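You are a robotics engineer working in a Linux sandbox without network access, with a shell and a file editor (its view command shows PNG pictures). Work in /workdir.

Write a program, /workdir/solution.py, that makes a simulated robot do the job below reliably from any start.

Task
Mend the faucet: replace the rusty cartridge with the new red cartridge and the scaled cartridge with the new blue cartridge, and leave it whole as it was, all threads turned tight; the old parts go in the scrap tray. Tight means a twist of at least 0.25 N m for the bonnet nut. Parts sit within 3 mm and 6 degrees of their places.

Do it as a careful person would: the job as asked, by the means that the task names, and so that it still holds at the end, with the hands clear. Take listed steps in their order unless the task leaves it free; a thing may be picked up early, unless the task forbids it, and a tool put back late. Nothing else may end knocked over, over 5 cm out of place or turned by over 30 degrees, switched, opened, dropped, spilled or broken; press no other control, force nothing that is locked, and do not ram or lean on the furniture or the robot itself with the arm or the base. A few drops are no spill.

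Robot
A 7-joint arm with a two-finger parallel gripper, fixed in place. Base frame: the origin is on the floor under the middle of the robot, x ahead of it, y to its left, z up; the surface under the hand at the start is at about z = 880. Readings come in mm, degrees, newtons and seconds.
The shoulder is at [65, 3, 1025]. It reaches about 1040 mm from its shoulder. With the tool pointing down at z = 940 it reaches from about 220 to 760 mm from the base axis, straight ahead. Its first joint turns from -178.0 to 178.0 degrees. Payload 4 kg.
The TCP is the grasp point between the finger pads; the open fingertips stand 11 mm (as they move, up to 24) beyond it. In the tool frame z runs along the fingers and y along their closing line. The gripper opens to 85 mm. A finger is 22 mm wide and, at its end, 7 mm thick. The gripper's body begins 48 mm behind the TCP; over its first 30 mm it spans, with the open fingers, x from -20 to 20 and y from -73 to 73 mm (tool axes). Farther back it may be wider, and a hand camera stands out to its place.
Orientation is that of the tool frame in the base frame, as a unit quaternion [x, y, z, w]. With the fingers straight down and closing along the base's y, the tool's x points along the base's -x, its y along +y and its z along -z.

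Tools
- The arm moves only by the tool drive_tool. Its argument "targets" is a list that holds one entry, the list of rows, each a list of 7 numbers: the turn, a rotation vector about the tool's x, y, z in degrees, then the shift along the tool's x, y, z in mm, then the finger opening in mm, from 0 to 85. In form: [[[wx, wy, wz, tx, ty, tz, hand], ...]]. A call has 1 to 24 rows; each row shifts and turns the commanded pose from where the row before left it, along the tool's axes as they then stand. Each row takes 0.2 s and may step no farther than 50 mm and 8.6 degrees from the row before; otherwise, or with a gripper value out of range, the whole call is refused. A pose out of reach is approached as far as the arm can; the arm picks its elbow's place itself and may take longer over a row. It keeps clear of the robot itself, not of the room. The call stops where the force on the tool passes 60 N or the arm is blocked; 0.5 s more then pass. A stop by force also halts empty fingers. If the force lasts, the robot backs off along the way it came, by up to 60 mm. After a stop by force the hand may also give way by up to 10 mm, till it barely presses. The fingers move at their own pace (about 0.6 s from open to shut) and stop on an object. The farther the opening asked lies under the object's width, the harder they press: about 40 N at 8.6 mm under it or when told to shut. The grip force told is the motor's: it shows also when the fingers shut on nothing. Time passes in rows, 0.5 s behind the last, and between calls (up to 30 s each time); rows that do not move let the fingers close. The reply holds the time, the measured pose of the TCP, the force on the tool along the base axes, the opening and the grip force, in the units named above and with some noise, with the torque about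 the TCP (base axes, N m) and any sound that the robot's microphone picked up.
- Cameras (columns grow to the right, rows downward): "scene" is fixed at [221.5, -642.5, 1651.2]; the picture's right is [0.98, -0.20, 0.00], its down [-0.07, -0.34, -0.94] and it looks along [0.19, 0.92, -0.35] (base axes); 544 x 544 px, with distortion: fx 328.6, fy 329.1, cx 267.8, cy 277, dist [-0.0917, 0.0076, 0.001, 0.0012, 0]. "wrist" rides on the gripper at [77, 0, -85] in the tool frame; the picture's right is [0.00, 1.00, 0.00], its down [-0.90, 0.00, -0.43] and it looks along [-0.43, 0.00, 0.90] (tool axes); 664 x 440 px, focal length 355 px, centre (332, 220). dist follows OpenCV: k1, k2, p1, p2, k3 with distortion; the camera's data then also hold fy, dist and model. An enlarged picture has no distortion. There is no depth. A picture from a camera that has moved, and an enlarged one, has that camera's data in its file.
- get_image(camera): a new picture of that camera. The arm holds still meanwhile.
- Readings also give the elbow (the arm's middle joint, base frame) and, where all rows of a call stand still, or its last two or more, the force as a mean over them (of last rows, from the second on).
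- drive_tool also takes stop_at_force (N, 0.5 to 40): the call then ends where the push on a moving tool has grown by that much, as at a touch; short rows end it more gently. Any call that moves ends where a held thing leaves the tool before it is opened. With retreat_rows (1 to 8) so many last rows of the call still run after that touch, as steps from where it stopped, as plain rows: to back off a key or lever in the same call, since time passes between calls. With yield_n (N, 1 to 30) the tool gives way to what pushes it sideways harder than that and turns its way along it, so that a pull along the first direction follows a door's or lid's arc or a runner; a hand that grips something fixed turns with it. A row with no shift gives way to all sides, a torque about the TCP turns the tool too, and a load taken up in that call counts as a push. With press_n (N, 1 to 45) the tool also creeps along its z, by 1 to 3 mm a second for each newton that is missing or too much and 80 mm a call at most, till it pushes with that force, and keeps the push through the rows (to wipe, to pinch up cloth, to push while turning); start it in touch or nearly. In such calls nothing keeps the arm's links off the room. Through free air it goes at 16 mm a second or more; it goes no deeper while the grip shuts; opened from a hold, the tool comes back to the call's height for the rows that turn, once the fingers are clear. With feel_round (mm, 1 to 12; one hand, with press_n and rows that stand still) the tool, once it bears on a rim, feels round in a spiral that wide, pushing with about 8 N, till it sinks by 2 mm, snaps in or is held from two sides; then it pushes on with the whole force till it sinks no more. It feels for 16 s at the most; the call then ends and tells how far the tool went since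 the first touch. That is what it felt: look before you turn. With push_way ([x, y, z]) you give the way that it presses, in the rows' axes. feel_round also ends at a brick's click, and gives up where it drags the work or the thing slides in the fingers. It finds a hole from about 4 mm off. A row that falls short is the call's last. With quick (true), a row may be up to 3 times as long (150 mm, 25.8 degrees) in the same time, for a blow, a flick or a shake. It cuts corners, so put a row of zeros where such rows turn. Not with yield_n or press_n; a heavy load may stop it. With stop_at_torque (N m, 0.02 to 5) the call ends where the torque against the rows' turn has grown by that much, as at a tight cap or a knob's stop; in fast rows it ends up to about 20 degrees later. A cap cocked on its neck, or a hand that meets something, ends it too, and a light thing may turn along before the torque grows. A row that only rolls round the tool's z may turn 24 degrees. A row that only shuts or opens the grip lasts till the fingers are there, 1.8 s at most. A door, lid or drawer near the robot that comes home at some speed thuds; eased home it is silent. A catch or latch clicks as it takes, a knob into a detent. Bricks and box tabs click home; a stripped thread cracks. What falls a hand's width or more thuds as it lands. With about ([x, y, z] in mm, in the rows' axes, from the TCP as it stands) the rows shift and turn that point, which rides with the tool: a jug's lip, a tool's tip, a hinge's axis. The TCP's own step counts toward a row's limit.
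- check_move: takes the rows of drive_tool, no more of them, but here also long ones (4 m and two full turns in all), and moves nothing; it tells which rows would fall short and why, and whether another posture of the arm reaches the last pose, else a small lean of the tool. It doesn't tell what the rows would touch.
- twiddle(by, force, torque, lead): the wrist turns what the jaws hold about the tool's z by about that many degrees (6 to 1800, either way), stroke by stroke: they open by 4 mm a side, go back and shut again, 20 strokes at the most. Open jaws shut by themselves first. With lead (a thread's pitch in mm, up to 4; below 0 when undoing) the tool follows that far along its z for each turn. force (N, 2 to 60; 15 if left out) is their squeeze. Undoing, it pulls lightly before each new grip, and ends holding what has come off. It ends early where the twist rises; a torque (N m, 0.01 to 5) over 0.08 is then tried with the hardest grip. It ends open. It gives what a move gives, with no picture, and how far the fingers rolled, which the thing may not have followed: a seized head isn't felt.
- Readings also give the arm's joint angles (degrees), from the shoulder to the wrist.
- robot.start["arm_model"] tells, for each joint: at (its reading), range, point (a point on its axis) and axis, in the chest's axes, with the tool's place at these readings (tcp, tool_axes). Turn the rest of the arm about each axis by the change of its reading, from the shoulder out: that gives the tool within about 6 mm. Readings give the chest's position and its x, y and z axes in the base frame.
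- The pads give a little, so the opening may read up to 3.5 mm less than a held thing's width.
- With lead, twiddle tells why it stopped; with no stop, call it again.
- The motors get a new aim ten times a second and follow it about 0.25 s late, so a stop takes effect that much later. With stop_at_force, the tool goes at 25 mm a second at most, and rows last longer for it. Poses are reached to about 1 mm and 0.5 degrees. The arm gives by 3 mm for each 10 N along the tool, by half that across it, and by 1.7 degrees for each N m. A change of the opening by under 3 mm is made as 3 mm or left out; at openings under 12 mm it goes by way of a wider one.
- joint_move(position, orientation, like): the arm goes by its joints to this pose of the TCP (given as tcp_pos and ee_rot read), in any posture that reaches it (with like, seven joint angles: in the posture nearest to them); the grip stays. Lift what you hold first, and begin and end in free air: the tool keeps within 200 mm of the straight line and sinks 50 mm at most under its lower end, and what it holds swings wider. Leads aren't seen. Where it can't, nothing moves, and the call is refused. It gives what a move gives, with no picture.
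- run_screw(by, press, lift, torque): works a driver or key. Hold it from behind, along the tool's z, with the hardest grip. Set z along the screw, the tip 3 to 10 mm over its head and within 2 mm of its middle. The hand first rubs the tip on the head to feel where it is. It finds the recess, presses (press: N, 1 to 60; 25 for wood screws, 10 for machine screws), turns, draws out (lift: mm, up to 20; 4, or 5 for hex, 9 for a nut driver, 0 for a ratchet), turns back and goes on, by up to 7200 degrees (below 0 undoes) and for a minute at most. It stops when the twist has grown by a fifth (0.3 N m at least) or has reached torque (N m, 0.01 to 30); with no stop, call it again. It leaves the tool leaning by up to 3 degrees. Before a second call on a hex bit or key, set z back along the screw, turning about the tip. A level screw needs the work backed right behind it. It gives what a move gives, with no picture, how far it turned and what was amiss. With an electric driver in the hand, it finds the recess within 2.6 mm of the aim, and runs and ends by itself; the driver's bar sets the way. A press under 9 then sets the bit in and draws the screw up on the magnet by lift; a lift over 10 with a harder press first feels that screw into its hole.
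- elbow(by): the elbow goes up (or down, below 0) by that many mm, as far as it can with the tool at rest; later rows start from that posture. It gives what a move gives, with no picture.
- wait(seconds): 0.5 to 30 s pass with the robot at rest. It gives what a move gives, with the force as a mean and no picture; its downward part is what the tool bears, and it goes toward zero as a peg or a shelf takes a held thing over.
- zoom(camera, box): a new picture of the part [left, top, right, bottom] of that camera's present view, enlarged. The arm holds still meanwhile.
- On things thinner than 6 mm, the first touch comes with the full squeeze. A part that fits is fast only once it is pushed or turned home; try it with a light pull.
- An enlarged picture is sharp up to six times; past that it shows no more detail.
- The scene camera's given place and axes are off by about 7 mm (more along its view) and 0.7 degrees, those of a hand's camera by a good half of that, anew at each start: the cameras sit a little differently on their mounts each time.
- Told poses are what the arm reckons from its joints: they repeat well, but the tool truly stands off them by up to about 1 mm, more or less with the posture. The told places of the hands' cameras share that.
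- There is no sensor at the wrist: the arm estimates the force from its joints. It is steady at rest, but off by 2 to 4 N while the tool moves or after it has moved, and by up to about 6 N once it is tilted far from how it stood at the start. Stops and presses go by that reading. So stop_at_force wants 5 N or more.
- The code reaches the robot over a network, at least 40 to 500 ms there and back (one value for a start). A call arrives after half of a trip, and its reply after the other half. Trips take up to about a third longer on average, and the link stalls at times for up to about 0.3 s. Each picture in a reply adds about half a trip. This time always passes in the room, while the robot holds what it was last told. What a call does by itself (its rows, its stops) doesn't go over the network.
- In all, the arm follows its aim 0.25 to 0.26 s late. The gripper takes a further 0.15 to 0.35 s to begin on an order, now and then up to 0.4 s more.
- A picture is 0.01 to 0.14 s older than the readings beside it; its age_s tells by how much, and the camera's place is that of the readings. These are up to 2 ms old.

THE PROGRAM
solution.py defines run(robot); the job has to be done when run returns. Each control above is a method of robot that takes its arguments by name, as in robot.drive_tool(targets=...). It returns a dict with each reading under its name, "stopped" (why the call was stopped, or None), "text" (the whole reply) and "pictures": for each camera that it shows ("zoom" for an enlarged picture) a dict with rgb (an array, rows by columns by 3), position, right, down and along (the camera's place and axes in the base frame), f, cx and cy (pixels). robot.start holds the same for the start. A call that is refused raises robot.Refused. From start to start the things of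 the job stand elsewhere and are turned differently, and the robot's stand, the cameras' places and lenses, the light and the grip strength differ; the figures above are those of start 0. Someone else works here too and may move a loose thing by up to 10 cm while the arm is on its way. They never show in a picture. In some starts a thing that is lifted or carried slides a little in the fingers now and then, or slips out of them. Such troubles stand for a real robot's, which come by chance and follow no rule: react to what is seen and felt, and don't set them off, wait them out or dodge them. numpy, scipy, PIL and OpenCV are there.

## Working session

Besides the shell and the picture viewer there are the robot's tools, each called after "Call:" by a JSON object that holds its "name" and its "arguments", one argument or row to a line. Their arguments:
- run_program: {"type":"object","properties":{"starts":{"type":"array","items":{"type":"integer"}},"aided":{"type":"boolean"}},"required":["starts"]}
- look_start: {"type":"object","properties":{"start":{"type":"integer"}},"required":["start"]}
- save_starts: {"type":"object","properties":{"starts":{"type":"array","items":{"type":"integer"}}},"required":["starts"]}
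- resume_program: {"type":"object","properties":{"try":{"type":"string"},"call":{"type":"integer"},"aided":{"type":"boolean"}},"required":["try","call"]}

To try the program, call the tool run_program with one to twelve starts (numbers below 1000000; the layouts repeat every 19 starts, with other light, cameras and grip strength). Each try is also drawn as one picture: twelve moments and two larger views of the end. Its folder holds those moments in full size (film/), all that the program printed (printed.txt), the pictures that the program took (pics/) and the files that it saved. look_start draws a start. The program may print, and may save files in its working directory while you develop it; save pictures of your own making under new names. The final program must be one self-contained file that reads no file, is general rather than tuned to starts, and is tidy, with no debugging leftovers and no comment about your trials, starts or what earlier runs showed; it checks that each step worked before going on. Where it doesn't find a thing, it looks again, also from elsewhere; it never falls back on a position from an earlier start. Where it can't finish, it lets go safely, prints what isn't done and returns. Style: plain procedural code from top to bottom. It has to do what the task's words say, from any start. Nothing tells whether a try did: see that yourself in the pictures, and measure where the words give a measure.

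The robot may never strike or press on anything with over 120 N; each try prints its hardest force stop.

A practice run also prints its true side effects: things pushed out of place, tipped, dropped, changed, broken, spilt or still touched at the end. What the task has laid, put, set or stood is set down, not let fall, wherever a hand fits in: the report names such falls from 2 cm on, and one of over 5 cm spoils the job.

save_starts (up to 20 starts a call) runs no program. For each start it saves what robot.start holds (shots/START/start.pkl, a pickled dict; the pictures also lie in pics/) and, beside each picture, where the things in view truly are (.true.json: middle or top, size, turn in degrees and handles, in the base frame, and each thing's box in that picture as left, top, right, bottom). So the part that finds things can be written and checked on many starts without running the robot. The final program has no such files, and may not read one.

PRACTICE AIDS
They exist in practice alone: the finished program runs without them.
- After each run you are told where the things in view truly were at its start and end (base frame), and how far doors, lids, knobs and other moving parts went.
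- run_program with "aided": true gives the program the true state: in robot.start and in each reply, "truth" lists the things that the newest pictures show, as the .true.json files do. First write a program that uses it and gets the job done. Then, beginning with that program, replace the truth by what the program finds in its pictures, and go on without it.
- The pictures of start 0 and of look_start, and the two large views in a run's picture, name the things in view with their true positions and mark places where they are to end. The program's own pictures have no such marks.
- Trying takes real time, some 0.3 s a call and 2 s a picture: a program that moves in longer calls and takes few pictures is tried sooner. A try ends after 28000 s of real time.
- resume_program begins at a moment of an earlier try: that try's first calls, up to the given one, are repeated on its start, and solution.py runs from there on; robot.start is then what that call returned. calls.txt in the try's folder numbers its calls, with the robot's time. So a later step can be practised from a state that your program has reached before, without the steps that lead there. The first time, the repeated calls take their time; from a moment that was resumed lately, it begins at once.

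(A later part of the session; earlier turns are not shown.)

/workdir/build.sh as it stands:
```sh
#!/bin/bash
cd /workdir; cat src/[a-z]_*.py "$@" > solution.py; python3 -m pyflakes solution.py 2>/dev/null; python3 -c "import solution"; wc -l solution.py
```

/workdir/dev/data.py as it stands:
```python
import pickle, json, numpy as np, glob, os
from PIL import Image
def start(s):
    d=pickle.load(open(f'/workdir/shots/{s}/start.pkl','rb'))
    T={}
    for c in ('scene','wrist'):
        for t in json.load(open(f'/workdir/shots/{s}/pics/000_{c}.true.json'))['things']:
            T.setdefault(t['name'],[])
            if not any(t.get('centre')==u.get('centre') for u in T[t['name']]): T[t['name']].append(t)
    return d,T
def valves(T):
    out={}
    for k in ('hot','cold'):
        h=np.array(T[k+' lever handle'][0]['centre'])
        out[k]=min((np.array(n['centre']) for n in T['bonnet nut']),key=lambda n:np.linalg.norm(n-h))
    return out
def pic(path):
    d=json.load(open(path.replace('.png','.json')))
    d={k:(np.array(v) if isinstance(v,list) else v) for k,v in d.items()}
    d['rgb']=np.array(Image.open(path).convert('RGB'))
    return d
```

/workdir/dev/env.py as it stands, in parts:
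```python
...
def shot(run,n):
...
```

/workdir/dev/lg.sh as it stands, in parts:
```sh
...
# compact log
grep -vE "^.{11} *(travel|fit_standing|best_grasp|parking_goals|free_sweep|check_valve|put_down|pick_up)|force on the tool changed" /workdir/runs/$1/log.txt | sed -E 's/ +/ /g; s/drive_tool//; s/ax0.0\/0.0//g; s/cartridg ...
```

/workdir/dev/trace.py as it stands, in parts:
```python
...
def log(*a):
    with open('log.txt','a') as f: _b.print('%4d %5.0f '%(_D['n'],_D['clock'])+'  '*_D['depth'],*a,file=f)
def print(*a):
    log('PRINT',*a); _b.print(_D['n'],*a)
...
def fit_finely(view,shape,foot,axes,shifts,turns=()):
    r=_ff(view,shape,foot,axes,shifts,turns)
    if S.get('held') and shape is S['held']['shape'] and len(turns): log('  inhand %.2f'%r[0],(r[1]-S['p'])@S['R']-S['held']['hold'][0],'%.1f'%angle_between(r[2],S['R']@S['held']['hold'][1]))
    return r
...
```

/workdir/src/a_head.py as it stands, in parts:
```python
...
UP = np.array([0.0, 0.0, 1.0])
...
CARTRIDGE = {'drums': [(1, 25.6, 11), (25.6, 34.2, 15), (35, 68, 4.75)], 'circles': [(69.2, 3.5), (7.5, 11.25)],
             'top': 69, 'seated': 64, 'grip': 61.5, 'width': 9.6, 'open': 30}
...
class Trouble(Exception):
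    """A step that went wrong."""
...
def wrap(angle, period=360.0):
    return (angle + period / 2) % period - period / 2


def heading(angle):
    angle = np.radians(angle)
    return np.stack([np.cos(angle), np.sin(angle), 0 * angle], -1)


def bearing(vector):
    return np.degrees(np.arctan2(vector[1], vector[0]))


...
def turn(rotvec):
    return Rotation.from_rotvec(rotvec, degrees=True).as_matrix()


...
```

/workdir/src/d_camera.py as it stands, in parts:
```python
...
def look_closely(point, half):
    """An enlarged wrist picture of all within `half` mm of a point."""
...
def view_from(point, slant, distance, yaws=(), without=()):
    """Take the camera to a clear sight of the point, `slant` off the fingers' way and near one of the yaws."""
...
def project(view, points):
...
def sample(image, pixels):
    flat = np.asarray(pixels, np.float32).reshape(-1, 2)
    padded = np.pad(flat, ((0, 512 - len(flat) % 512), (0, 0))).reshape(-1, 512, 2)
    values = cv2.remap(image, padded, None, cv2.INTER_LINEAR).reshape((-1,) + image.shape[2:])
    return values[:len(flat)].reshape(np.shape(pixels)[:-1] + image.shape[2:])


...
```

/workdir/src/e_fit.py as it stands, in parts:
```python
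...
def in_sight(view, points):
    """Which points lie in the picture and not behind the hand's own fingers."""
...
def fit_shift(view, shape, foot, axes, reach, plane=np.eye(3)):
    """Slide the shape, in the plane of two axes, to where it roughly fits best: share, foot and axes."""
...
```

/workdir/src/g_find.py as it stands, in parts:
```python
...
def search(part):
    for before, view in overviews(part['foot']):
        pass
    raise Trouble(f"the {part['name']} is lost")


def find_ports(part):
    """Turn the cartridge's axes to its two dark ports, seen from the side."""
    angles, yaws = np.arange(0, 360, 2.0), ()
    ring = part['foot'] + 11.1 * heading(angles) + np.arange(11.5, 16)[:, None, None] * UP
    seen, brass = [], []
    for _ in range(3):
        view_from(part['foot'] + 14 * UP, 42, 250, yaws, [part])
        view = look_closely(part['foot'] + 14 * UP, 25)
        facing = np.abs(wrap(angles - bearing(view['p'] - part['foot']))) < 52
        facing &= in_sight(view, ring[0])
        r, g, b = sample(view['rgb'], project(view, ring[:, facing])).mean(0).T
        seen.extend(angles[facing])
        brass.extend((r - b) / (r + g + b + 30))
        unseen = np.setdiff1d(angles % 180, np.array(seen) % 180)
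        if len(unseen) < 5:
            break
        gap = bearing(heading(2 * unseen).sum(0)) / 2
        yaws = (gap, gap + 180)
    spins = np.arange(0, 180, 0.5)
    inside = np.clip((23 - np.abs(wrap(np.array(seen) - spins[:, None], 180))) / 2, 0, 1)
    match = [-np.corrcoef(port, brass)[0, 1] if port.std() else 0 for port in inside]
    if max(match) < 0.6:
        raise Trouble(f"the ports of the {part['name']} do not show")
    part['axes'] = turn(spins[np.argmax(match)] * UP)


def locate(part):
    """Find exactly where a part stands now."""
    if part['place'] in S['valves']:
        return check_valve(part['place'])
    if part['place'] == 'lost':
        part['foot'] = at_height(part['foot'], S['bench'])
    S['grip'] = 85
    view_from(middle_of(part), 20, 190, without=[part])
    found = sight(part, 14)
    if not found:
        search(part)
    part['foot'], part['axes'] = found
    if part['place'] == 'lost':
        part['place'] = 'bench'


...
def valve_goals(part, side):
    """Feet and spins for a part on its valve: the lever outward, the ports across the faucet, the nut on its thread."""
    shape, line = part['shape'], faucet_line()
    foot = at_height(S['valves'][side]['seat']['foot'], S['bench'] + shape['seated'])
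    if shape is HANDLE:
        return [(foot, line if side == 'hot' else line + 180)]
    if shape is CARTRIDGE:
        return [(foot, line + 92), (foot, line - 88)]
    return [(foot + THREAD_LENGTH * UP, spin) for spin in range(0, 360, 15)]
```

View /workdir/v/z.png

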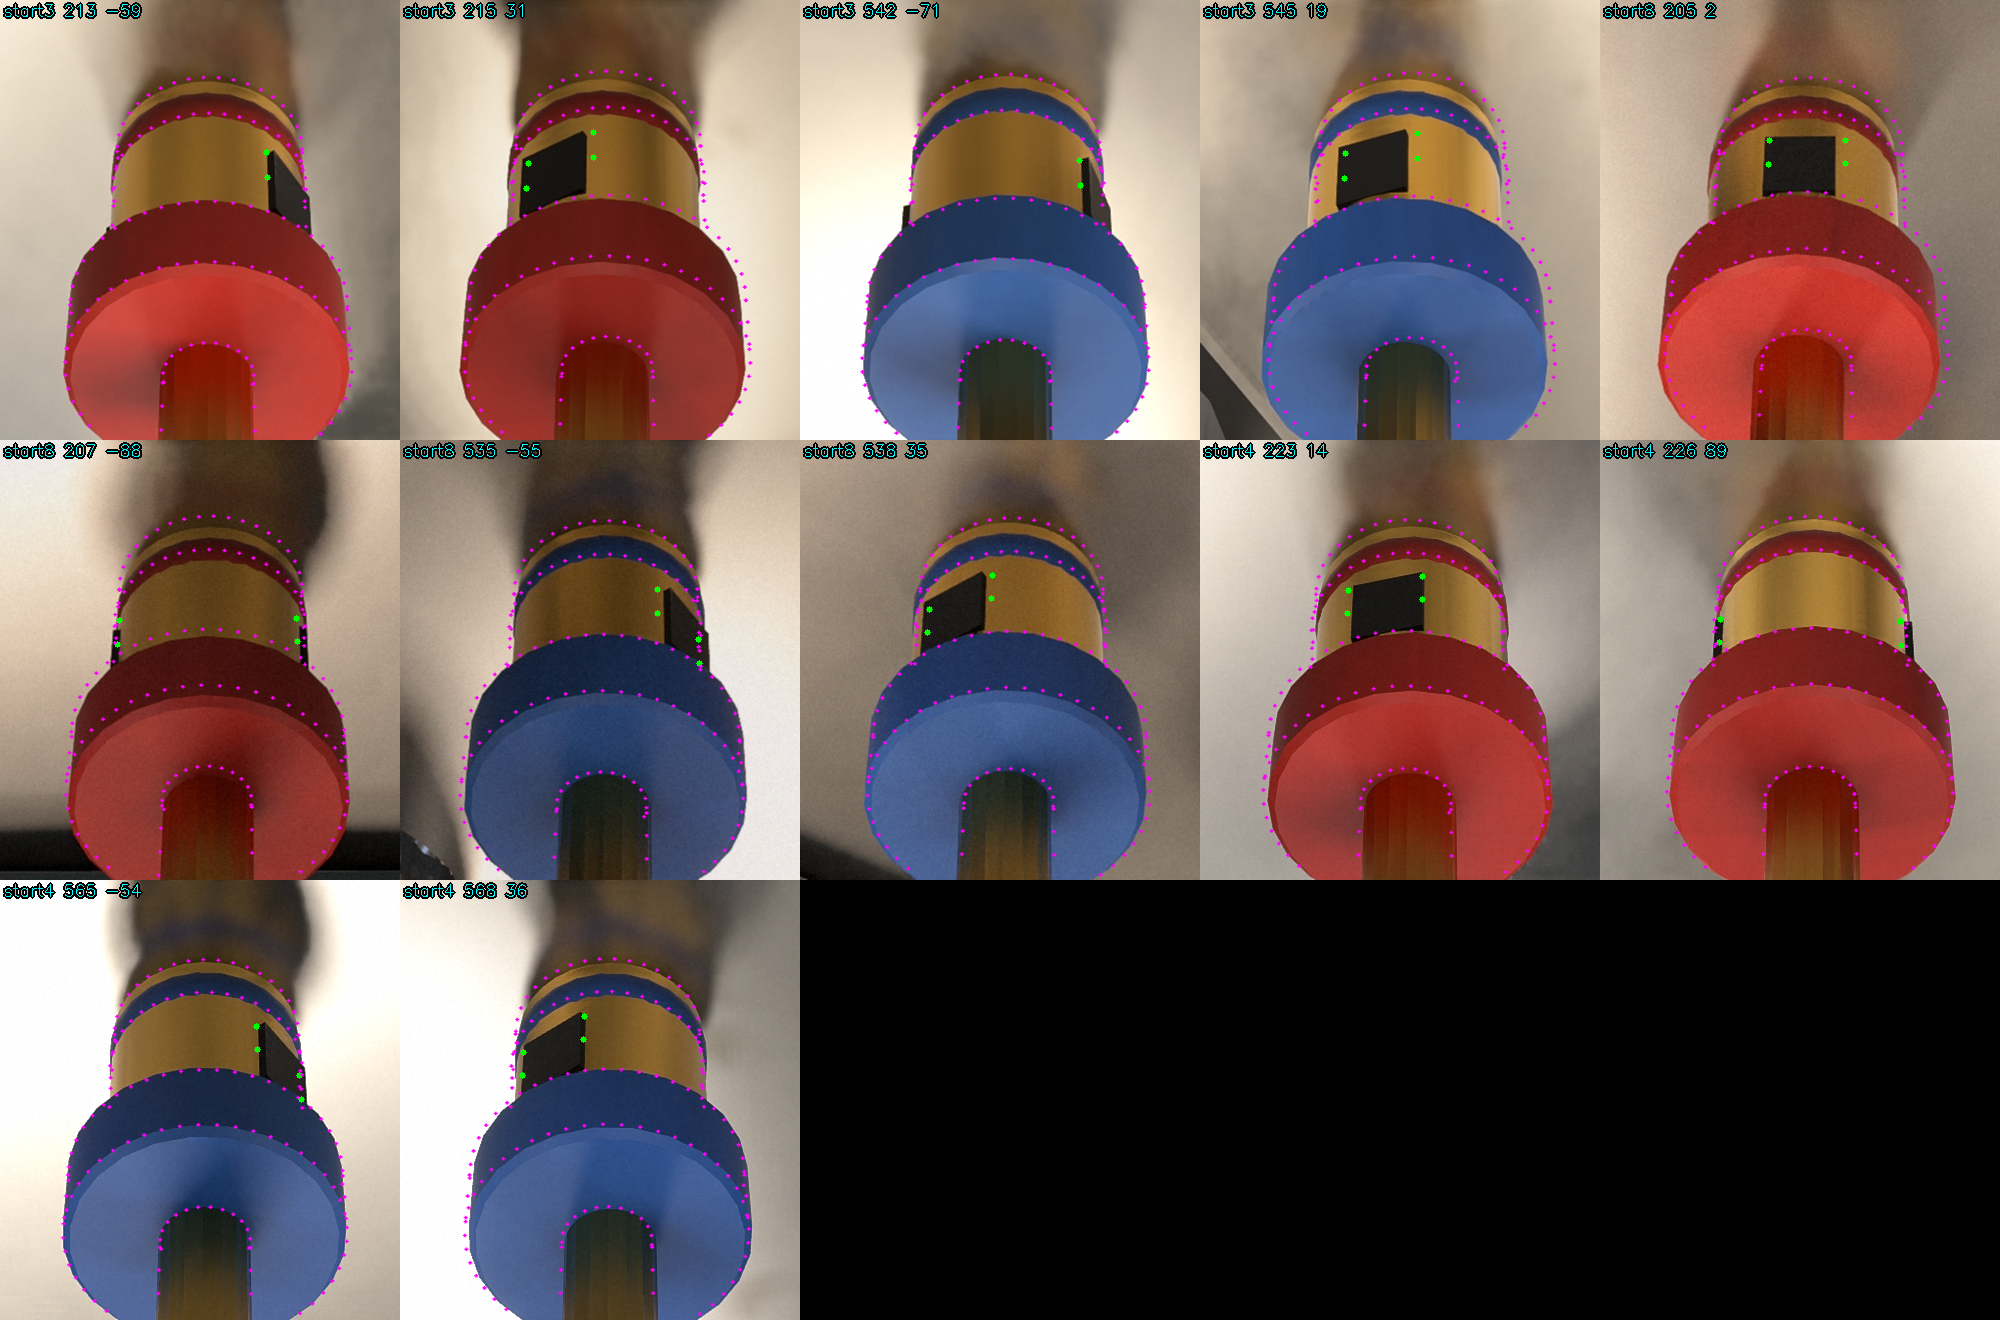

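```bash
cd /workdir; cat > /tmp/a.py <<'E'
exec(open('/workdir/dev/env.py').read())
import re
def port_views(run):
    M=pickle.load(open(f'/workdir/runs/{run}/meta.pkl','rb')); out=[]
    L=open(f'/workdir/runs/{run}/log.txt').read().split('\n')
    for i,l in enumerate(L):
        if ' find_ports ' in l:
            n=int(l.split()[0]); name=re.search(r'(red|blue) cartridge',l).group(0)
            j=i-1
            while 'travel' in L[j]: j-=1
            n0=int(L[j].split()[0])
            out.append((name,[k for k in M if n0<k<=n]))
    return out
E=[]
for run in ['022_start0','022_start2']+['023_start%d'%s for s in (1,3,4,5,6,7,8)]:
    for name,ns in port_views(run):
        angles=np.arange(0,360,1.0); seen=[];brass=[]; sh=[]
        for n in ns:
            view,m=shot(run,n); part=[q for q in m['parts'] if q['name']==name][0]; t=[t for t in m['truth'] if t['name']==name][0]
            rough=fit_shift(view,CARTRIDGE,part['foot'],np.eye(3),3,view['R'])
            share,foot,_=fit_finely(view,CARTRIDGE,*rough[1:],view['R'].T[:2]); sh.append(round(share,2))
            ring = foot + 11.3 * heading(angles) + np.arange(12.5, 16)[:, None, None] * UP
            facing = np.abs(wrap(angles - bearing(view['p'] - foot))) < 52
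            facing &= in_sight(view, ring[0])
            r, g, b = sample(view['rgb'], project(view, ring[:, facing])).mean(0).T
            seen.extend(angles[facing]); brass.extend((r - b) / (r + g + b + 30))
        res=[]
        for hw in (21,22,23,24):
            spins = np.arange(0, 180, 0.5)
            inside = np.clip((hw - np.abs(wrap(np.array(seen) - spins[:, None], 180))) / 2 + 0.5, 0, 1)
            match = [-np.corrcoef(port, brass)[0, 1] if port.std() else 0 for port in inside]
            res.append(wrap(t['yaw']-90-spins[np.argmax(match)],180))
        E.append(res); print(run,name[:4],sh,res,round(max(match),2))
print(np.mean(E,0),np.std(E,0))
E
python3 /tmp/a.py | sed 's/np.float[0-9]*//g'
```

```text
022_start0 red  [(0.94), (0.91)] [(0.5), (0.5), (0.5), (1.5)] 0.92
022_start0 blue [(0.91), (0.91)] [(0.5), (-0.5), (-0.5), (-1.5)] 0.91
022_start2 red  [(0.89), (0.91)] [(1.0), (1.5), (1.5), (1.5)] 0.95
022_start2 blue [(0.93), (0.91)] [(0.5), (0.5), (0.5), (0.5)] 0.95
023_start1 red  [(0.92), (0.88)] [(0.5), (0.5), (0.5), (0.5)] 0.91
023_start1 blue [(0.94), (0.93)] [(-0.5), (-0.5), (-0.5), (-0.5)] 0.89
023_start3 red  [(0.88), (0.93)] [(-0.5), (-0.5), (-1.5), (-1.5)] 0.93
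023_start3 blue [(0.89), (0.91)] [(-0.5), (-0.5), (0.5), (-0.5)] 0.91
023_start4 red  [(0.93), (0.88)] [(-0.5), (-0.5), (-1.5), (-2.5)] 0.92
023_start4 blue [(0.91), (0.92)] [(-0.5), (-0.5), (-0.5), (-0.5)] 0.94
023_start5 red  [(0.93), (0.95)] [(1.0), (0.5), (0.5), (-0.5)] 0.85
023_start5 blue [(0.92), (0.92)] [(-0.5), (-0.5), (-0.5), (-1.5)] 0.91
023_start6 red  [(0.91), (0.93)] [(0.0), (0.5), (0.5), (1.5)] 0.91
023_start6 blue [(0.91), (0.89)] [(0.0), (-0.5), (-0.5), (-1.5)] 0.93
023_start7 red  [(0.93), (0.9)] [(0.5), (0.5), (0.5), (0.5)] 0.93
023_start7 blue [(0.91), (0.92)] [(0.0), (-0.5), (0.5), (0.5)] 0.94
023_start8 red  [(0.94), (0.9)] [(-0.5), (-0.5), (0.5), (1.5)] 0.89
023_start8 blue [(0.91), (0.92)] [(-0.5), (-0.5), (-0.5), (-0.5)] 0.93
[ 0.03 -0.06  0.   -0.17] [0.54 0.6  0.76 1.2 ]
```

```bash
cd /workdir; cat > dev/ed.py <<'E'
def sub(p,a,b,new):
    p='/workdir/'+p; s=open(p).read(); i=s.index(a); j=s.index(b,i+1) if b else len(s)
    open(p,'w').write(s[:i]+new+s[j:])
def rep(p,a,b):
    p='/workdir/'+p; s=open(p).read(); assert a in s,(p,a); open(p,'w').write(s.replace(a,b))
E
python3 - <<'E'
exec(open('/workdir/dev/ed.py').read())
sub('src/g_find.py','def find_ports','def locate','''def find_ports(part):
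    """Turn the cartridge's axes to its two dark ports, seen from the side."""
    angles, yaws, seen, brass = np.arange(360.0), (), [], []
    for _ in range(3):
        view_from(part['foot'] + 14 * UP, 42, 250, yaws, [part])
        view = look_closely(part['foot'] + 14 * UP, 25)
        rough = fit_shift(view, CARTRIDGE, part['foot'], part['axes'], 3, view['R'])
        share, foot, _ = fit_finely(view, CARTRIDGE, *rough[1:], view['R'].T[:2])
        if share < 0.45:
            raise Trouble(f"the {part['name']} has moved")
        ring = foot + 11.3 * heading(angles) + np.arange(12.5, 16)[:, None, None] * UP
        facing = (np.abs(wrap(angles - bearing(view['p'] - foot))) < 52) & in_sight(view, ring[0])
        r, g, b = sample(view['rgb'], project(view, ring[:, facing])).mean(0).T
        seen.extend(angles[facing])
        brass.extend((r - b) / (r + g + b + 30))
        unseen = np.setdiff1d(angles % 180, np.array(seen) % 180)
        if len(unseen) < 10:
            break
        gap = bearing(heading(2 * unseen).sum(0)) / 2
        yaws = (gap, gap + 180)
    spins = np.arange(0, 180, 0.5)
    inside = np.clip((22.5 - np.abs(wrap(np.array(seen) - spins[:, None], 180))) / 2, 0, 1)
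    match = [-np.corrcoef(port, brass)[0, 1] if port.std() else 0 for port in inside]
    if max(match) < 0.6:
        raise Trouble(f"the ports of the {part['name']} do not show")
    part['axes'] = turn(spins[np.argmax(match)] * UP)


''')
rep('src/g_find.py',"[(foot, line + 92), (foot, line - 88)]","[(foot, line + 90), (foot, line - 90)]")
E
./build.sh dev/trace.py
```

```text
1466 solution.py
```

Call:
{"name": "run_program", "arguments": {
  "starts": [9,10,11,12,13,14,15,16,17,18],
  "aided": true
}}

```text
start 9: the program ran to its end; ended at 953 s after 628 calls; force stops 0; side effects: none; picture: runs/028_start9/film.png
truly, at the start (base frame, mm): red cartridge middle [400.0, -252.0, 915.0], turned -135.0 degrees; blue cartridge middle [242.0, -482.0, 915.0], turned 17.0 degrees; bonnet nut middle [375.0, -532.0, 970.0], turned 90.0 degrees; hot lever handle middle [375.0, -553.0, 1009.0], turned 90.0 degrees; bonnet nut middle [375.0, -328.0, 970.0], turned 90.0 degrees; cold lever handle middle [375.0, -307.0, 1009.0], turned 90.0 degrees; faucet scrap top [342.0, -663.0, 884.0], turned 95.0 degrees; faucet stand middle [390.0, -430.0, 985.0], turned 90.0 degrees
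truly, at the end (base frame, mm): blue cartridge middle [375.0, -329.0, 979.0], turned 91.0 degrees; bonnet nut middle [375.0, -532.0, 970.0], turned 127.0 degrees; hot lever handle middle [375.0, -554.0, 1011.0], turned 90.0 degrees; bonnet nut middle [183.0, -259.0, 893.0], turned 108.0 degrees; cold lever handle middle [270.0, -345.0, 894.0], turned -44.0 degrees; rusty cartridge middle [306.0, -647.0, 919.0], turned 40.0 degrees; scaled cartridge middle [379.0, -661.0, 919.0], turned 40.0 degrees; faucet scrap top [342.0, -663.0, 884.0], turned 95.0 degrees; faucet stand middle [390.0, -430.0, 985.0], turned 90.0 degrees; scrap tray middle [342.0, -663.0, 895.0], turned 95.0 degrees; drain drawer middle [376.0, -554.0, 761.0], slid to 0.0 (shut 0.0, open 344.0); copper coupling middle [175.0, -746.0, 896.0], turned -65.0 degrees; tool battery middle [75.0, -545.0, 910.0], turned -107.0 degrees; faucet leaflet middle [374.0, -977.0, 1013.0], turned 90.0 degrees
truly, parts that move: drain drawer slides from 0 (shut) to 344 (open) mm: 0 at the start, 0 to 0 on the way, 0 at the end
606 Trying again: the cold bonnet nut has moved.
627 Trying again: the cold bonnet nut is lost.
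627 Not finished: the cold bonnet nut could not be brought to its place.

start 10: the program ran to its end; ended at 1378 s after 775 calls; force stops 0; side effects: none; picture: runs/028_start10/film.png
truly, at the start (base frame, mm): red cartridge middle [450.0, 42.0, 915.0], turned 140.0 degrees; blue cartridge middle [319.0, -24.0, 915.0], turned 23.0 degrees; bonnet nut middle [535.0, -217.0, 970.0], turned 135.0 degrees; hot lever handle middle [550.0, -232.0, 1009.0], turned 135.0 degrees; bonnet nut middle [391.0, -73.0, 970.0], turned 135.0 degrees; cold lever handle middle [376.0, -58.0, 1009.0], turned 135.0 degrees; faucet scrap top [663.0, -306.0, 884.0], turned 114.0 degrees; faucet stand middle [474.0, -134.0, 985.0], turned 135.0 degrees; copper pipe piece middle [231.0, -302.0, 887.0], turned 49.0 degrees
truly, at the end (base frame, mm): bonnet nut middle [535.0, -217.0, 970.0], turned 150.0 degrees; hot lever handle middle [551.0, -232.0, 1009.0], turned 135.0 degrees; bonnet nut middle [391.0, -73.0, 970.0], turned 150.0 degrees; cold lever handle middle [376.0, -58.0, 1010.0], turned 135.0 degrees; rusty cartridge middle [623.0, -303.0, 919.0], turned 139.0 degrees; scaled cartridge middle [689.0, -274.0, 919.0], turned 120.0 degrees; faucet scrap top [664.0, -306.0, 884.0], turned 114.0 degrees; faucet stand middle [474.0, -134.0, 985.0], turned 135.0 degrees; copper pipe piece middle [231.0, -302.0, 887.0], turned 49.0 degrees; copper pipe piece middle [168.0, -267.0, 887.0], turned 38.0 degrees; tool battery middle [333.0, -438.0, 910.0], turned -62.0 degrees; scrap tray middle [664.0, -306.0, 895.0], turned 114.0 degrees
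truly, parts that move: drain drawer slides from 0 (shut) to 344 (open) mm: 0 at the start, 0 to 0 on the way, 0 at the end; tape drawer slides from 0 (shut) to 344 (open) mm: 0 at the start, 0 to 0 on the way, 0 at the end
774 Both cartridges are replaced and the faucet is whole again.

start 11: the program ran to its end; ended at 1255 s after 813 calls; force stops 0; side effects: none; picture: runs/028_start11/film.png
truly, at the start (base frame, mm): red cartridge middle [389.0, 55.0, 915.0], turned -128.0 degrees; blue cartridge middle [406.0, 111.0, 915.0], turned 20.0 degrees; bonnet nut middle [570.0, -181.0, 970.0], turned 135.0 degrees; hot lever handle middle [586.0, -197.0, 1009.0], turned 135.0 degrees; bonnet nut middle [427.0, -38.0, 970.0], turned 135.0 degrees; cold lever handle middle [411.0, -22.0, 1009.0], turned 135.0 degrees; faucet scrap top [687.0, -270.0, 884.0], turned 139.0 degrees; faucet stand middle [509.0, -98.0, 985.0], turned 135.0 degrees; copper pipe piece middle [267.0, -267.0, 887.0], turned 49.0 degrees; copper pipe piece middle [203.0, -232.0, 887.0], turned 38.0 degrees
truly, at the end (base frame, mm): bonnet nut middle [570.0, -181.0, 970.0], turned 134.0 degrees; hot lever handle middle [586.0, -197.0, 1011.0], turned 135.0 degrees; bonnet nut middle [427.0, -38.0, 970.0], turned 132.0 degrees; cold lever handle middle [412.0, -22.0, 1010.0], turned 134.0 degrees; rusty cartridge middle [649.0, -284.0, 919.0], turned 120.0 degrees; scaled cartridge middle [698.0, -231.0, 919.0], turned 100.0 degrees; faucet scrap top [687.0, -269.0, 884.0], turned 139.0 degrees; faucet stand middle [509.0, -99.0, 985.0], turned 135.0 degrees; copper pipe piece middle [267.0, -267.0, 887.0], turned 49.0 degrees; copper pipe piece middle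 [203.0, -232.0, 887.0], turned 38.0 degrees; tool battery middle [368.0, -403.0, 910.0], turned -62.0 degrees; scrap tray middle [687.0, -269.0, 895.0], turned 139.0 degrees
truly, parts that move: drain drawer slides from 0 (shut) to 344 (open) mm: 0 at the start, 0 to 0 on the way, 0 at the end
812 Both cartridges are replaced and the faucet is whole again.

start 12: the program ran to its end; ended at 1156 s after 811 calls; force stops 0; side effects: none; picture: runs/028_start12/film.png
truly, at the start (base frame, mm): red cartridge middle [209.0, 356.0, 915.0], turned 159.0 degrees; blue cartridge middle [291.0, 161.0, 915.0], turned 176.0 degrees; bonnet nut middle [532.0, 275.0, 970.0], turned -180.0 degrees; hot lever handle middle [553.0, 275.0, 1009.0], turned -180.0 degrees; bonnet nut middle [328.0, 275.0, 970.0], turned -180.0 degrees; cold lever handle middle [307.0, 275.0, 1009.0], turned -180.0 degrees; scaled cartridge middle [328.0, 275.0, 979.0], turned -180.0 degrees; faucet scrap top [646.0, 278.0, 884.0], turned -179.0 degrees; faucet stand middle [430.0, 290.0, 985.0], turned -180.0 degrees
truly, at the end (base frame, mm): bonnet nut middle [532.0, 275.0, 970.0], turned -173.0 degrees; hot lever handle middle [553.0, 276.0, 1009.0], turned -179.0 degrees; bonnet nut middle [328.0, 275.0, 970.0], turned -164.0 degrees; cold lever handle middle [444.0, 99.0, 894.0], turned -59.0 degrees; rusty cartridge middle [628.0, 243.0, 919.0], turned 179.0 degrees; scaled cartridge middle [628.0, 315.0, 919.0], turned -180.0 degrees; faucet scrap top [646.0, 278.0, 884.0], turned -179.0 degrees; scrap tray middle [646.0, 278.0, 895.0], turned -179.0 degrees; faucet stand middle [430.0, 290.0, 985.0], turned 180.0 degrees; copper coupling middle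 [746.0, 75.0, 896.0], turned 25.0 degrees; drain drawer middle [554.0, 276.0, 761.0], slid to 0.0 (shut 0.0, open 344.0); faucet leaflet middle [961.0, 255.0, 1013.0], turned -178.0 degrees
truly, parts that move: drain drawer slides from 0 (shut) to 344 (open) mm: 0 at the start, 0 to 0 on the way, 0 at the end
382 Trying again: the hot handle has slid in the fingers.
790 Trying again: the cold handle did not come along.
810 Trying again: the cold handle is lost.
810 Not finished: the cold handle could not be brought to its place.

start 13: the program ran to its end; ended at 585 s after 396 calls; force stops 0; side effects: none; picture: runs/028_start13/film.png
truly, at the start (base frame, mm): red cartridge middle [409.0, 41.0, 915.0], turned -32.0 degrees; blue cartridge middle [254.0, -111.0, 915.0], turned 128.0 degrees; bonnet nut middle [570.0, -252.0, 970.0], turned 135.0 degrees; hot lever handle middle [586.0, -267.0, 1009.0], turned 135.0 degrees; bonnet nut middle [427.0, -108.0, 970.0], turned 135.0 degrees; cold lever handle middle [411.0, -93.0, 1009.0], turned 135.0 degrees; rusty cartridge middle [570.0, -252.0, 979.0], turned 135.0 degrees; faucet scrap top [685.0, -375.0, 884.0], turned 154.0 degrees; faucet stand middle [509.0, -169.0, 985.0], turned 135.0 degrees; copper pipe piece middle [267.0, -337.0, 887.0], turned 49.0 degrees; copper pipe piece middle [204.0, -303.0, 887.0], turned 38.0 degrees
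truly, at the end (base frame, mm): red cartridge middle [571.0, -252.0, 979.0], turned -44.0 degrees; blue cartridge middle [254.0, -111.0, 915.0], turned 128.0 degrees; bonnet nut middle [571.0, -252.0, 970.0], turned 155.0 degrees; hot lever handle middle [425.0, -370.0, 894.0], turned 68.0 degrees; bonnet nut middle [427.0, -108.0, 970.0], turned 135.0 degrees; cold lever handle middle [411.0, -93.0, 1009.0], turned 135.0 degrees; rusty cartridge middle [683.0, -336.0, 919.0], turned 100.0 degrees; faucet scrap top [685.0, -375.0, 884.0], turned 154.0 degrees; faucet stand middle [510.0, -169.0, 985.0], turned 135.0 degrees
truly, parts that move: drain drawer slides from 0 (shut) to 344 (open) mm: 0 at the start, 0 to 0 on the way, 0 at the end; tape drawer slides from 0 (shut) to 344 (open) mm: 0 at the start, 0 to 0 on the way, 0 at the end
375 Trying again: the hot handle has moved.
395 Trying again: the hot handle is lost.
395 Not finished: the hot handle could not be brought to its place.

start 14: the program ran to its end; ended at 1171 s after 790 calls; force stops 0; side effects: none; picture: runs/028_start14/film.png
truly, at the start (base frame, mm): red cartridge middle [263.0, 40.0, 915.0], turned -134.0 degrees; blue cartridge middle [184.0, 298.0, 915.0], turned -22.0 degrees; bonnet nut middle [532.0, 175.0, 970.0], turned -180.0 degrees; hot lever handle middle [553.0, 175.0, 1009.0], turned -180.0 degrees; bonnet nut middle [328.0, 175.0, 970.0], turned -180.0 degrees; cold lever handle middle [307.0, 175.0, 1009.0], turned -180.0 degrees; faucet scrap top [654.0, 165.0, 884.0], turned 177.0 degrees; faucet stand middle [430.0, 190.0, 985.0], turned -180.0 degrees; scrap tray middle [654.0, 165.0, 895.0], turned 177.0 degrees; copper pipe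 piece middle [377.0, -100.0, 887.0], turned 94.0 degrees; drain drawer middle [554.0, 176.0, 761.0], slid to 0.0 (shut 0.0, open 344.0)
truly, at the end (base frame, mm): bonnet nut middle [532.0, 175.0, 970.0], turned -168.0 degrees; hot lever handle middle [553.0, 175.0, 1009.0], turned -179.0 degrees; bonnet nut middle [328.0, 175.0, 970.0], turned -174.0 degrees; cold lever handle middle [307.0, 175.0, 1010.0], turned 180.0 degrees; rusty cartridge middle [634.0, 127.0, 919.0], turned -180.0 degrees; scaled cartridge middle [638.0, 200.0, 919.0], turned 139.0 degrees; faucet stand middle [430.0, 191.0, 985.0], turned 180.0 degrees; copper pipe piece middle [377.0, -100.0, 887.0], turned 94.0 degrees; copper pipe piece middle [308.0, -120.0, 887.0], turned 83.0 degrees; scrap tray middle [654.0, 166.0, 895.0], turned 177.0 degrees; tool battery middle [545.0, -125.0, 910.0], turned -17.0 degrees
truly, parts that move: drain drawer slides from 0 (shut) to 344 (open) mm: 0 at the start, 0 to 0 on the way, 0 at the end; tape drawer slides from 0 (shut) to 344 (open) mm: 0 at the start, 0 to 0 on the way, 0 at the end
789 Both cartridges are replaced and the faucet is whole again.

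start 15: the program ran to its end; ended at 1125 s after 809 calls; force stops 0; side effects: none; picture: runs/028_start15/film.png
truly, at the start (base frame, mm): red cartridge middle [299.0, 259.0, 915.0], turned -52.0 degrees; blue cartridge middle [234.0, 266.0, 915.0], turned 85.0 degrees; bonnet nut middle [582.0, 175.0, 970.0], turned -180.0 degrees; hot lever handle middle [603.0, 175.0, 1009.0], turned 180.0 degrees; bonnet nut middle [378.0, 175.0, 970.0], turned -180.0 degrees; cold lever handle middle [357.0, 175.0, 1009.0], turned 180.0 degrees; rusty cartridge middle [582.0, 175.0, 979.0], turned -180.0 degrees; faucet scrap top [701.0, 166.0, 884.0], turned 173.0 degrees; copper pipe piece middle [358.0, -120.0, 887.0], turned 83.0 degrees; copper pipe piece middle [427.0, -100.0, 887.0], turned 94.0 degrees; tool battery middle [595.0, -125.0, 910.0], turned -17.0 degrees; faucet stand middle [480.0, 190.0, 985.0], turned 180.0 degrees
truly, at the end (base frame, mm): bonnet nut middle [582.0, 175.0, 970.0], turned -170.0 degrees; hot lever handle middle [603.0, 175.0, 1009.0], turned -179.0 degrees; bonnet nut middle [378.0, 174.0, 970.0], turned -168.0 degrees; cold lever handle middle [357.0, 174.0, 1009.0], turned -180.0 degrees; rusty cartridge middle [679.0, 133.0, 919.0], turned -180.0 degrees; scaled cartridge middle [686.0, 204.0, 919.0], turned 159.0 degrees; faucet scrap top [701.0, 166.0, 884.0], turned 173.0 degrees; faucet stand middle [480.0, 190.0, 985.0], turned -180.0 degrees; copper pipe piece middle [427.0, -100.0, 887.0], turned 94.0 degrees; copper pipe piece middle [358.0, -120.0, 887.0], turned 83.0 degrees; scrap tray middle [701.0, 166.0, 895.0], turned 173.0 degrees; tool battery middle [595.0, -125.0, 910.0],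 turned -17.0 degrees; drain drawer middle [604.0, 176.0, 761.0], slid to 0.0 (shut 0.0, open 344.0)
truly, parts that move: drain drawer slides from 0 (shut) to 344 (open) mm: 0 at the start, 0 to 0 on the way, 0 at the end; tape drawer slides from 0 (shut) to 344 (open) mm: 0 at the start, 0 to 0 on the way, 0 at the end
808 Both cartridges are replaced and the faucet is whole again.

start 16: the program ran to its end; ended at 1185 s after 798 calls; force stops 0; side effects: none; picture: runs/028_start16/film.png
truly, at the start (base frame, mm): red cartridge middle [198.0, 361.0, 915.0], turned -57.0 degrees; blue cartridge middle [245.0, 144.0, 915.0], turned 136.0 degrees; bonnet nut middle [532.0, 275.0, 970.0], turned -180.0 degrees; hot lever handle middle [553.0, 275.0, 1009.0], turned -180.0 degrees; bonnet nut middle [328.0, 275.0, 970.0], turned -180.0 degrees; cold lever handle middle [307.0, 275.0, 1009.0], turned -180.0 degrees; faucet scrap top [657.0, 271.0, 884.0], turned -176.0 degrees; faucet stand middle [430.0, 290.0, 985.0], turned -180.0 degrees; copper pipe piece middle [308.0, -20.0, 887.0], turned 83.0 degrees; copper pipe piece middle [377.0, 0.0, 887.0], turned 94.0 degrees
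truly, at the end (base frame, mm): bonnet nut middle [532.0, 275.0, 970.0], turned -174.0 degrees; hot lever handle middle [554.0, 275.0, 1011.0], turned -180.0 degrees; bonnet nut middle [329.0, 275.0, 970.0], turned -170.0 degrees; cold lever handle middle [307.0, 275.0, 1010.0], turned -179.0 degrees; rusty cartridge middle [643.0, 234.0, 919.0], turned 180.0 degrees; scaled cartridge middle [635.0, 305.0, 919.0], turned 160.0 degrees; faucet stand middle [430.0, 290.0, 985.0], turned -180.0 degrees; copper pipe piece middle [377.0, 0.0, 887.0], turned 94.0 degrees; copper pipe piece middle [308.0, -20.0, 887.0], turned 83.0 degrees; scrap tray middle [657.0, 271.0, 895.0], turned -176.0 degrees; tool battery middle [545.0, -25.0, 910.0], turned -17.0 degrees
truly, parts that move: drain drawer slides from 0 (shut) to 344 (open) mm: 0 at the start, 0 to 0 on the way, 0 at the end
797 Both cartridges are replaced and the faucet is whole again.

start 17: the program ran to its end; ended at 1321 s after 802 calls; force stops 0; side effects: none; picture: runs/028_start17/film.png
truly, at the start (base frame, mm): red cartridge middle [313.0, 189.0, 915.0], turned 13.0 degrees; blue cartridge middle [200.0, 207.0, 915.0], turned 178.0 degrees; bonnet nut middle [394.0, 429.0, 970.0], turned -135.0 degrees; hot lever handle middle [409.0, 444.0, 1009.0], turned -135.0 degrees; bonnet nut middle [250.0, 285.0, 970.0], turned -135.0 degrees; cold lever handle middle [235.0, 270.0, 1009.0], turned -135.0 degrees; faucet scrap top [526.0, 502.0, 884.0], turned -160.0 degrees; copper pipe piece middle [444.0, 62.0, 887.0], turned 128.0 degrees; copper pipe piece middle [479.0, 125.0, 887.0], turned 139.0 degrees; tool battery middle [615.0, 226.0, 910.0], turned 28.0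 degrees; faucet stand middle [311.0, 368.0, 985.0], turned -135.0 degrees
truly, at the end (base frame, mm): blue cartridge middle [251.0, 285.0, 979.0], turned 44.0 degrees; bonnet nut middle [394.0, 429.0, 970.0], turned -127.0 degrees; hot lever handle middle [410.0, 444.0, 1011.0], turned -134.0 degrees; bonnet nut middle [250.0, 285.0, 970.0], turned -123.0 degrees; cold lever handle middle [245.0, 154.0, 894.0], turned 176.0 degrees; rusty cartridge middle [524.0, 461.0, 919.0], turned -139.0 degrees; scaled cartridge middle [501.0, 529.0, 919.0], turned 179.0 degrees; faucet scrap top [526.0, 502.0, 884.0], turned -160.0 degrees; faucet stand middle [311.0, 367.0, 985.0], turned -135.0 degrees; scrap tray middle [526.0, 502.0, 895.0], turned -160.0 degrees; drain drawer middle [409.0, 445.0, 761.0], slid to 0.0 (shut 0.0, open 344.0); copper coupling middle [687.0, 439.0, 896.0], turned 70.0 degrees
truly, parts that move: drain drawer slides from 0 (shut) to 344 (open) mm: 0 at the start, 0 to 0 on the way, 0 at the end; tape drawer slides from 0 (shut) to 344 (open) mm: 0 at the start, 0 to 0 on the way, 0 at the end
780 Trying again: the cold handle has moved.
801 Trying again: the cold handle is lost.
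801 Not finished: the cold handle could not be brought to its place.

start 18: the program ran to its end; ended at 369 s after 250 calls; force stops 0; side effects: none; picture: runs/028_start18/film.png
truly, at the start (base frame, mm): red cartridge middle [497.0, 446.0, 915.0], turned -26.0 degrees; blue cartridge middle [506.0, 204.0, 915.0], turned -36.0 degrees; bonnet nut middle [582.0, 325.0, 970.0], turned -180.0 degrees; hot lever handle middle [603.0, 325.0, 1009.0], turned -180.0 degrees; bonnet nut middle [378.0, 325.0, 970.0], turned -180.0 degrees; cold lever handle middle [357.0, 325.0, 1009.0], turned -180.0 degrees; faucet scrap top [733.0, 319.0, 884.0], turned 153.0 degrees
truly, at the end (base frame, mm): red cartridge middle [497.0, 446.0, 915.0], turned -26.0 degrees; blue cartridge middle [506.0, 204.0, 915.0], turned -36.0 degrees; bonnet nut middle [651.0, 156.0, 893.0], turned -175.0 degrees; hot lever handle middle [606.0, 221.0, 894.0], turned -134.0 degrees; bonnet nut middle [378.0, 325.0, 970.0], turned -180.0 degrees; cold lever handle middle [357.0, 325.0, 1009.0], turned 180.0 degrees; rusty cartridge middle [594.0, 338.0, 992.0], turned 157.0 degrees; faucet scrap top [733.0, 319.0, 884.0], turned 153.0 degrees; faucet stand middle [480.0, 340.0, 985.0], turned 180.0 degrees; copper pipe piece middle [358.0, 30.0, 887.0], turned 83.0 degrees; copper pipe piece middle [427.0, 50.0, 887.0], turned 94.0 degrees; tool battery middle [595.0, 25.0, 910.0], turned -17.0 degrees
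truly, parts that move: drain drawer slides from 0 (shut) to 344 (open) mm: 0 at the start, 0 to 0 on the way, 0 at the end; tape drawer slides from 0 (shut) to 344 (open) mm: 0 at the start, 0 to 0 on the way, 0 at the end
225 Trying again: the rusty cartridge slipped out of the fingers.
249 Trying again: the rusty cartridge is lost.
249 Not finished: the rusty cartridge could not be brought to its place.
```

```bash
cd /workdir; for s in 9 11 16 17 10 14; do echo == $s; grep -E "feel_to.*False" runs/028_start$s/log.txt | head -2 | sed -E 's/ +/ /g' | cut -c1-130; awk '/press_cap hot/{f=1} f{print} /press_cap ->/{f=0}' runs/028_start$s/log.txt | grep -vE "travel|stop_at_force" | sed -E 's/ +/ /g; s/drive_tool//' | cut -c1-150; done; python3 dev/holds.py '028_*'
```

```text
== 9
 43 61 feel_to [ 374.46 -531.94 1035.5 ] -> False at [ 374.1 -531.6 1047.9] F [-1.5 2.2 0.5] 
 49 70 feel_to [ 374.58 -328.79 1035.5 ] -> False at [ 374.8 -328.8 1047.9] F [-1.8 2.2 1. ] 
 385 615 press_cap hot
 391 623 feel_to [ 374.46 -531.94 1035.9 ] -> False at [ 374. -531.6 1049. ] F [0.2 1.7 1.8] 
 392 625 >  {'press_n': 25} stop: [] [ 373.9 -531.2 1048.5] F [-0.1 1.4 24.5] Tz -0.04 w 0.0 
 395 630 press_cap -> True 
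== 11
 44 74 feel_to [ 569.4 -180.57 1035.5 ] -> False at [ 569.7 -180.5 1047.9] F [-0.3 0.8 2.2] 
 50 83 feel_to [ 425.48 -37.23 1035.5 ] -> False at [ 425.6 -37. 1047.9] F [ 0. -0.7 2.9] 
 428 672 press_cap hot
 433 679 feel_to [ 569.4 -180.57 1035.9 ] -> False at [ 569.7 -180.5 1049. ] F [-0.3 -2.1 1.9] 
 434 682 >  {'press_n': 25} stop: [] [ 569.5 -180.3 1048.5] F [-2.4 -2.8 24.6] Tz 0.26 w 0.0 
 437 686 press_cap -> True 
== 16
 43 69 feel_to [ 532.12 274.85 1035.5 ] -> False at [ 532.2 274.9 1047.4] F [-0.5 -0.5 2. ] 
 49 80 feel_to [ 329.13 274.94 1035.5 ] -> False at [ 328.9 275.1 1047.7] F [0.2 0.8 1.4] 
 411 627 press_cap hot
 417 634 feel_to [ 532.12 274.85 1035.55] -> False at [ 531.7 275.2 1048.5] F [-0.9 0.1 1.6] 
 418 637 >  {'press_n': 25} stop: [] [ 531.8 275.2 1047.9] F [-1.8 -2.4 25.3] Tz 0.0 w 0.0 
 421 641 press_cap -> True 
== 17
 46 75 feel_to [ 394.43 429.63 1035.5 ] -> False at [ 394.3 429.1 1048.9] F [-0.3 0.6 1.3] 
 52 85 feel_to [ 250.9 286.07 1035.5 ] -> False at [ 250.4 285.9 1048.6] F [-0.5 0.1 -0.6] 
 398 674 press_cap hot
 403 682 feel_to [ 394.43 429.63 1036.75] -> False at [ 394. 429.8 1050.1] F [-0.3 -0.2 2.7] 
 404 685 >  {'press_n': 25} stop: [] [ 393.7 429.7 1049.6] F [-0.8 -3.1 24.5] Tz 0.0 w 0.0 
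 407 689 press_cap -> True 
== 10
 41 81 feel_to [ 535.71 -216.05 1035.5 ] -> False at [ 535. -215.7 1047. ] F [-1.7 -0.5 1.4] 
 48 92 feel_to [ 391.64 -72.66 1035.5 ] -> False at [ 391.3 -73. 1047.3] F [0.3 0. 1.5] 
 387 706 press_cap hot
 392 715 feel_to [ 535.71 -216.05 1035.15] -> False at [ 535.5 -214.9 1048.2] F [-1.1 -1.6 2.1] 
 393 718 >  {'press_n': 25} stop: ['heard: snap'] [ 534.9 -214.8 1046.9] F [-5.1 -1. 24.4] Tz -0.02 w 0.0 
 396 723 press_cap -> True 
== 14
 42 69 feel_to [ 531.38 174.68 1035.5 ] -> False at [ 531.5 174.5 1047. ] F [0.6 0. 1.5] 
 48 78 feel_to [ 328.15 174.45 1035.5 ] -> False at [ 328. 174.6 1047.2] F [0.2 0.3 1.2] 
 404 616 press_cap hot
 409 622 feel_to [ 531.38 174.68 1035.1 ] -> False at [ 531.8 174.7 1048.5] F [ 1. -2.2 1.2] 
 410 625 >  {'press_n': 25} stop: ['heard: snap'] [ 531.7 174.4 1046.9] F [-1. -4.1 25. ] Tz 0.03 w 0.0 
 413 629 press_cap -> True 
028_start10 102
028_start11 101Traceback (most recent call last):
  File "/workdir/dev/holds.py", line 26, in <module>
    if np.linalg.norm(mid-c)>8 and last.get(k)!=tuple(c): out.append(f"  {n} {k} thought {mid} true {c} tilt {t['tilt']}"); last[k]=tuple(c)
                                   ^^^^^^^^^^^^^^^^^^^^^
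ValueError: The truth value of an array with more than one element is ambiguous. Use a.any() or a.all()
```

```bash
cd /workdir; sed -i 's/and last.get(k)!=tuple(c)/and tuple(last.get(k,()))!=tuple(c)/; s/last\[k\]=tuple(c)/last[k]=c/' dev/holds.py; python3 dev/holds.py '028_*'; awk '$1>=372 && $1<=384' runs/028_start12/log.txt | sed -E 's/ +/ /g' | cut -c1-220;  awk '$1>=215 && $1<=228' runs/028_start18/log.txt | sed -E 's/ +/ /g' | cut -c1-220; grep -h inhand runs/028*/log.txt | sed -E 's/ +/ /g; s/\[ ?//; s/ ?\]//' | awk '{d=sqrt($5^2+$7^2); if (d>2.2 || $8>2 || $4<0.55) print}' | head -40
```

```text
028_start10 102
028_start11 101
028_start12 108
  382 held hot handle d[0.4 0.9 1.9] tilt 4
  384 held hot handle d[-0.3 -0.  -0.4] tilt 4
  417 held hot handle d[-0.2  0.3  1.3] tilt 4
  793 cold lever handle thought [390.7 146.2 894.4] true [444.  99. 894.] tilt 0
028_start13 69
  375 hot lever handle thought [ 479.1 -357.   894.5] true [ 425. -370.  894.] tilt 0
028_start14 101
028_start15 99
  447 held cold handle d[-0.  -0.3  2. ] tilt 4
028_start16 100
028_start17 102
  187 held hot bonnet nut d[ 0.5 -2.3  0.7] tilt 0
  590 held scaled cartridge d[-1.  -0.3  2.4] tilt 0
  780 cold lever handle thought [315.9 202.6 895.5] true [245. 154. 894.] tilt 0
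028_start18 49
  117 held hot handle d[-0.6  0.1  1.9] tilt 4
028_start9 97
 373 551 feel_to [530.26 154.91 906.2 ] ax120.6/0.0 -> True at [530.6 155.4 905.8] F [ 2.3 -1. -0.2] 
 378 556 pick_up -> {} 
 378 556 put_down hot handle hot (([531.89 275.23 995.2 ] 0.00))
 381 562 travel [ 531.84 275.27 1052.8 ] ax-178.4/0.1 -> None err 0.6 j [ 3. 53. -82. 57. 54. 103. 120.] drift -31 
 382 562 inhand 0.61 [ 1.15 -0.41 0.32] 5.0
 382 562 inhand 0.61 [ 1.23 -0.43 0.25] 5.0
 382 562 has_slid hot handle -> True hold [ 1.12 -0.41 25.92] pitch -4.9 | p [ 531.98 275.08 1053.46] ax-178.1/0.2 T[553.0, 276.0, 1040.0] yaw-179.0 tilt4 z[1023.0, 1057.0] 
 382 562 !! put_down Trouble('the hot handle has slid in the fingers')
 382 562 PRINT Trying again: the hot handle has slid in the fingers.
 382 562 parking_goals hot handle
 383 565 travel [ 470.24 214.91 1112.42] ax90.0/0.0 -> None err 0.4 j [ -7. 34. -69. 67. 32. 98. 37.] drift -25 
 384 565 parking_goals -> [170] 
 384 565 put_down hot handle bench [170]
 215 325 travel [ 581.27 325.11 1054.25] ax90.1/12.0 -> None err 0.9 j [ 12. 45. -41. 48. 18. 87. 49.] drift -9 
 216 325 fit_standing {} {} [581.27 325.11 944.25] ax0.1/0.0 6 -> (0.84 [581.49 324.42 944.25] ax0.1/0.0) 
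 216 325 sight rusty cartridge 6 -> ([581.49 324.42 944.25] ax0.1/0.0) T[582.0, 325.0, 979.0] yaw180.0 tilt0 z[944.0, 1013.0] 
 218 330 feel_to [ 581.27 325.11 1005.75] ax90.1/12.0 -> True at [ 581.3 325.3 1004.9] F [-1.1 0.1 -0.3] 
 221 333 draw_off rusty cartridge
 222 334 feel_to [ 581.1 324.4 1014.1] ax90.5/12.1 -> True at [ 581.1 325. 1013.3] F [-0.4 0.3 -1.1] 
 222 334 draw_off -> True 
 223 336 pick_up -> {} 
 223 336 put_down rusty cartridge tray [162]
 225 338 > drive_tool {} stop: stopped in row 3: the held thing left the tool; the commanded pose is [] [ 645.9 306.7 1051. ] F [ 0.6 1. -0.9] Tz -0.07 w 0.0 
 225 338 !! travel Trouble('the rusty cartridge slipped out of the fingers')
 225 338 !! put_down Trouble('the rusty cartridge slipped out of the fingers')
 225 338 PRINT Trying again: the rusty cartridge slipped out of the fingers.
 227 340 travel [ 642.79 295.24 1008.08] ax75.0/0.0 -> None err 1.4 j [ 21. 57. -29. 26. 24. 100. 41.] drift -7 
 228 340 fit_standing {} {} [645.9 306.7 880.25] ax0.1/0.0 14 -> (0.22 [640.09 298.9 880.25] ax0.1/0.0) 
 228 340 sight rusty cartridge 14 -> None T[593.0, 324.0, 995.0] yaw160.0 tilt23 z[956.0, 1034.0] 
 228 340 search rusty cartridge
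 120 204 inhand 0.69 -2.51 0.15 0.47 2.7
 120 204 inhand 0.69 -2.53 0.14 0.45 2.7
 285 497 inhand 0.83 1.64 0. -1.71 0.2
 285 497 inhand 0.83 1.6 0. -1.68 0.2
 561 999 inhand 0.57 0.21 -0. -2.46 1.0
 561 999 inhand 0.58 0.13 0. -2.28 0.9
 117 171 inhand 0.54 -1.1 0.09 0.51 1.9
 117 171 inhand 0.54 -1.22 0.08 0.43 2.3
 419 659 inhand 0.43 0.44 0.09 0.35 0.7
 419 659 inhand 0.43 0.81 0.12 0.34 1.4
 465 721 inhand 0.57 -3.21 0.14 0.65 1.9
 465 721 inhand 0.57 -3.58 0.13 0.8 2.4
 115 152 inhand 0.64 -2.64 -0.07 0.63 2.9
 382 562 inhand 0.61 1.15 -0.41 0.32 5.0
 382 562 inhand 0.61 1.23 -0.43 0.25 5.0
 417 601 inhand 0.64 1.08 -0.36 0.08 4.3
 438 662 inhand 0.60 -2.03 -0.22 1.29 1.2
 108 137 inhand 0.63 -2.83 0.24 0.27 4.2
 108 137 inhand 0.63 -2.92 0.25 0.24 4.6
 396 564 inhand 0.52 -0.91 0.26 0.4 1.0
 396 564 inhand 0.52 -0.94 0.26 0.43 1.0
 447 630 inhand 0.58 -2.12 -0.17 -0.02 4.5
 447 630 inhand 0.55 -3.98 0.13 1.19 5.7
 446 671 inhand 0.60 -5.36 -0.26 2.8 5.2
 113 175 inhand 0.63 -1.88 -0.32 0.1 2.1
 389 660 inhand 0.49 -1.57 0.02 2.65 0.8
 590 978 inhand 0.53 -1.64 -0. 0.89 0.2
 590 978 inhand 0.51 -1.67 0. 0.84 0.3
 117 168 inhand 0.68 -2.16 -0.07 0.03 4.6
 117 168 inhand 0.68 -2.12 -0.1 0.01 4.6
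 375 601 inhand 0.49 0.51 -0.1 0.85 0.9
 375 601 inhand 0.53 -0.49 0.12 1.24 0.8
 422 665 inhand 0.61 -2.62 0.04 1.24 1.8
 422 665 inhand 0.61 -2.38 0.05 1.12 1.6
 551 852 inhand 0.59 0.5 -0. -2.17 0.8
```

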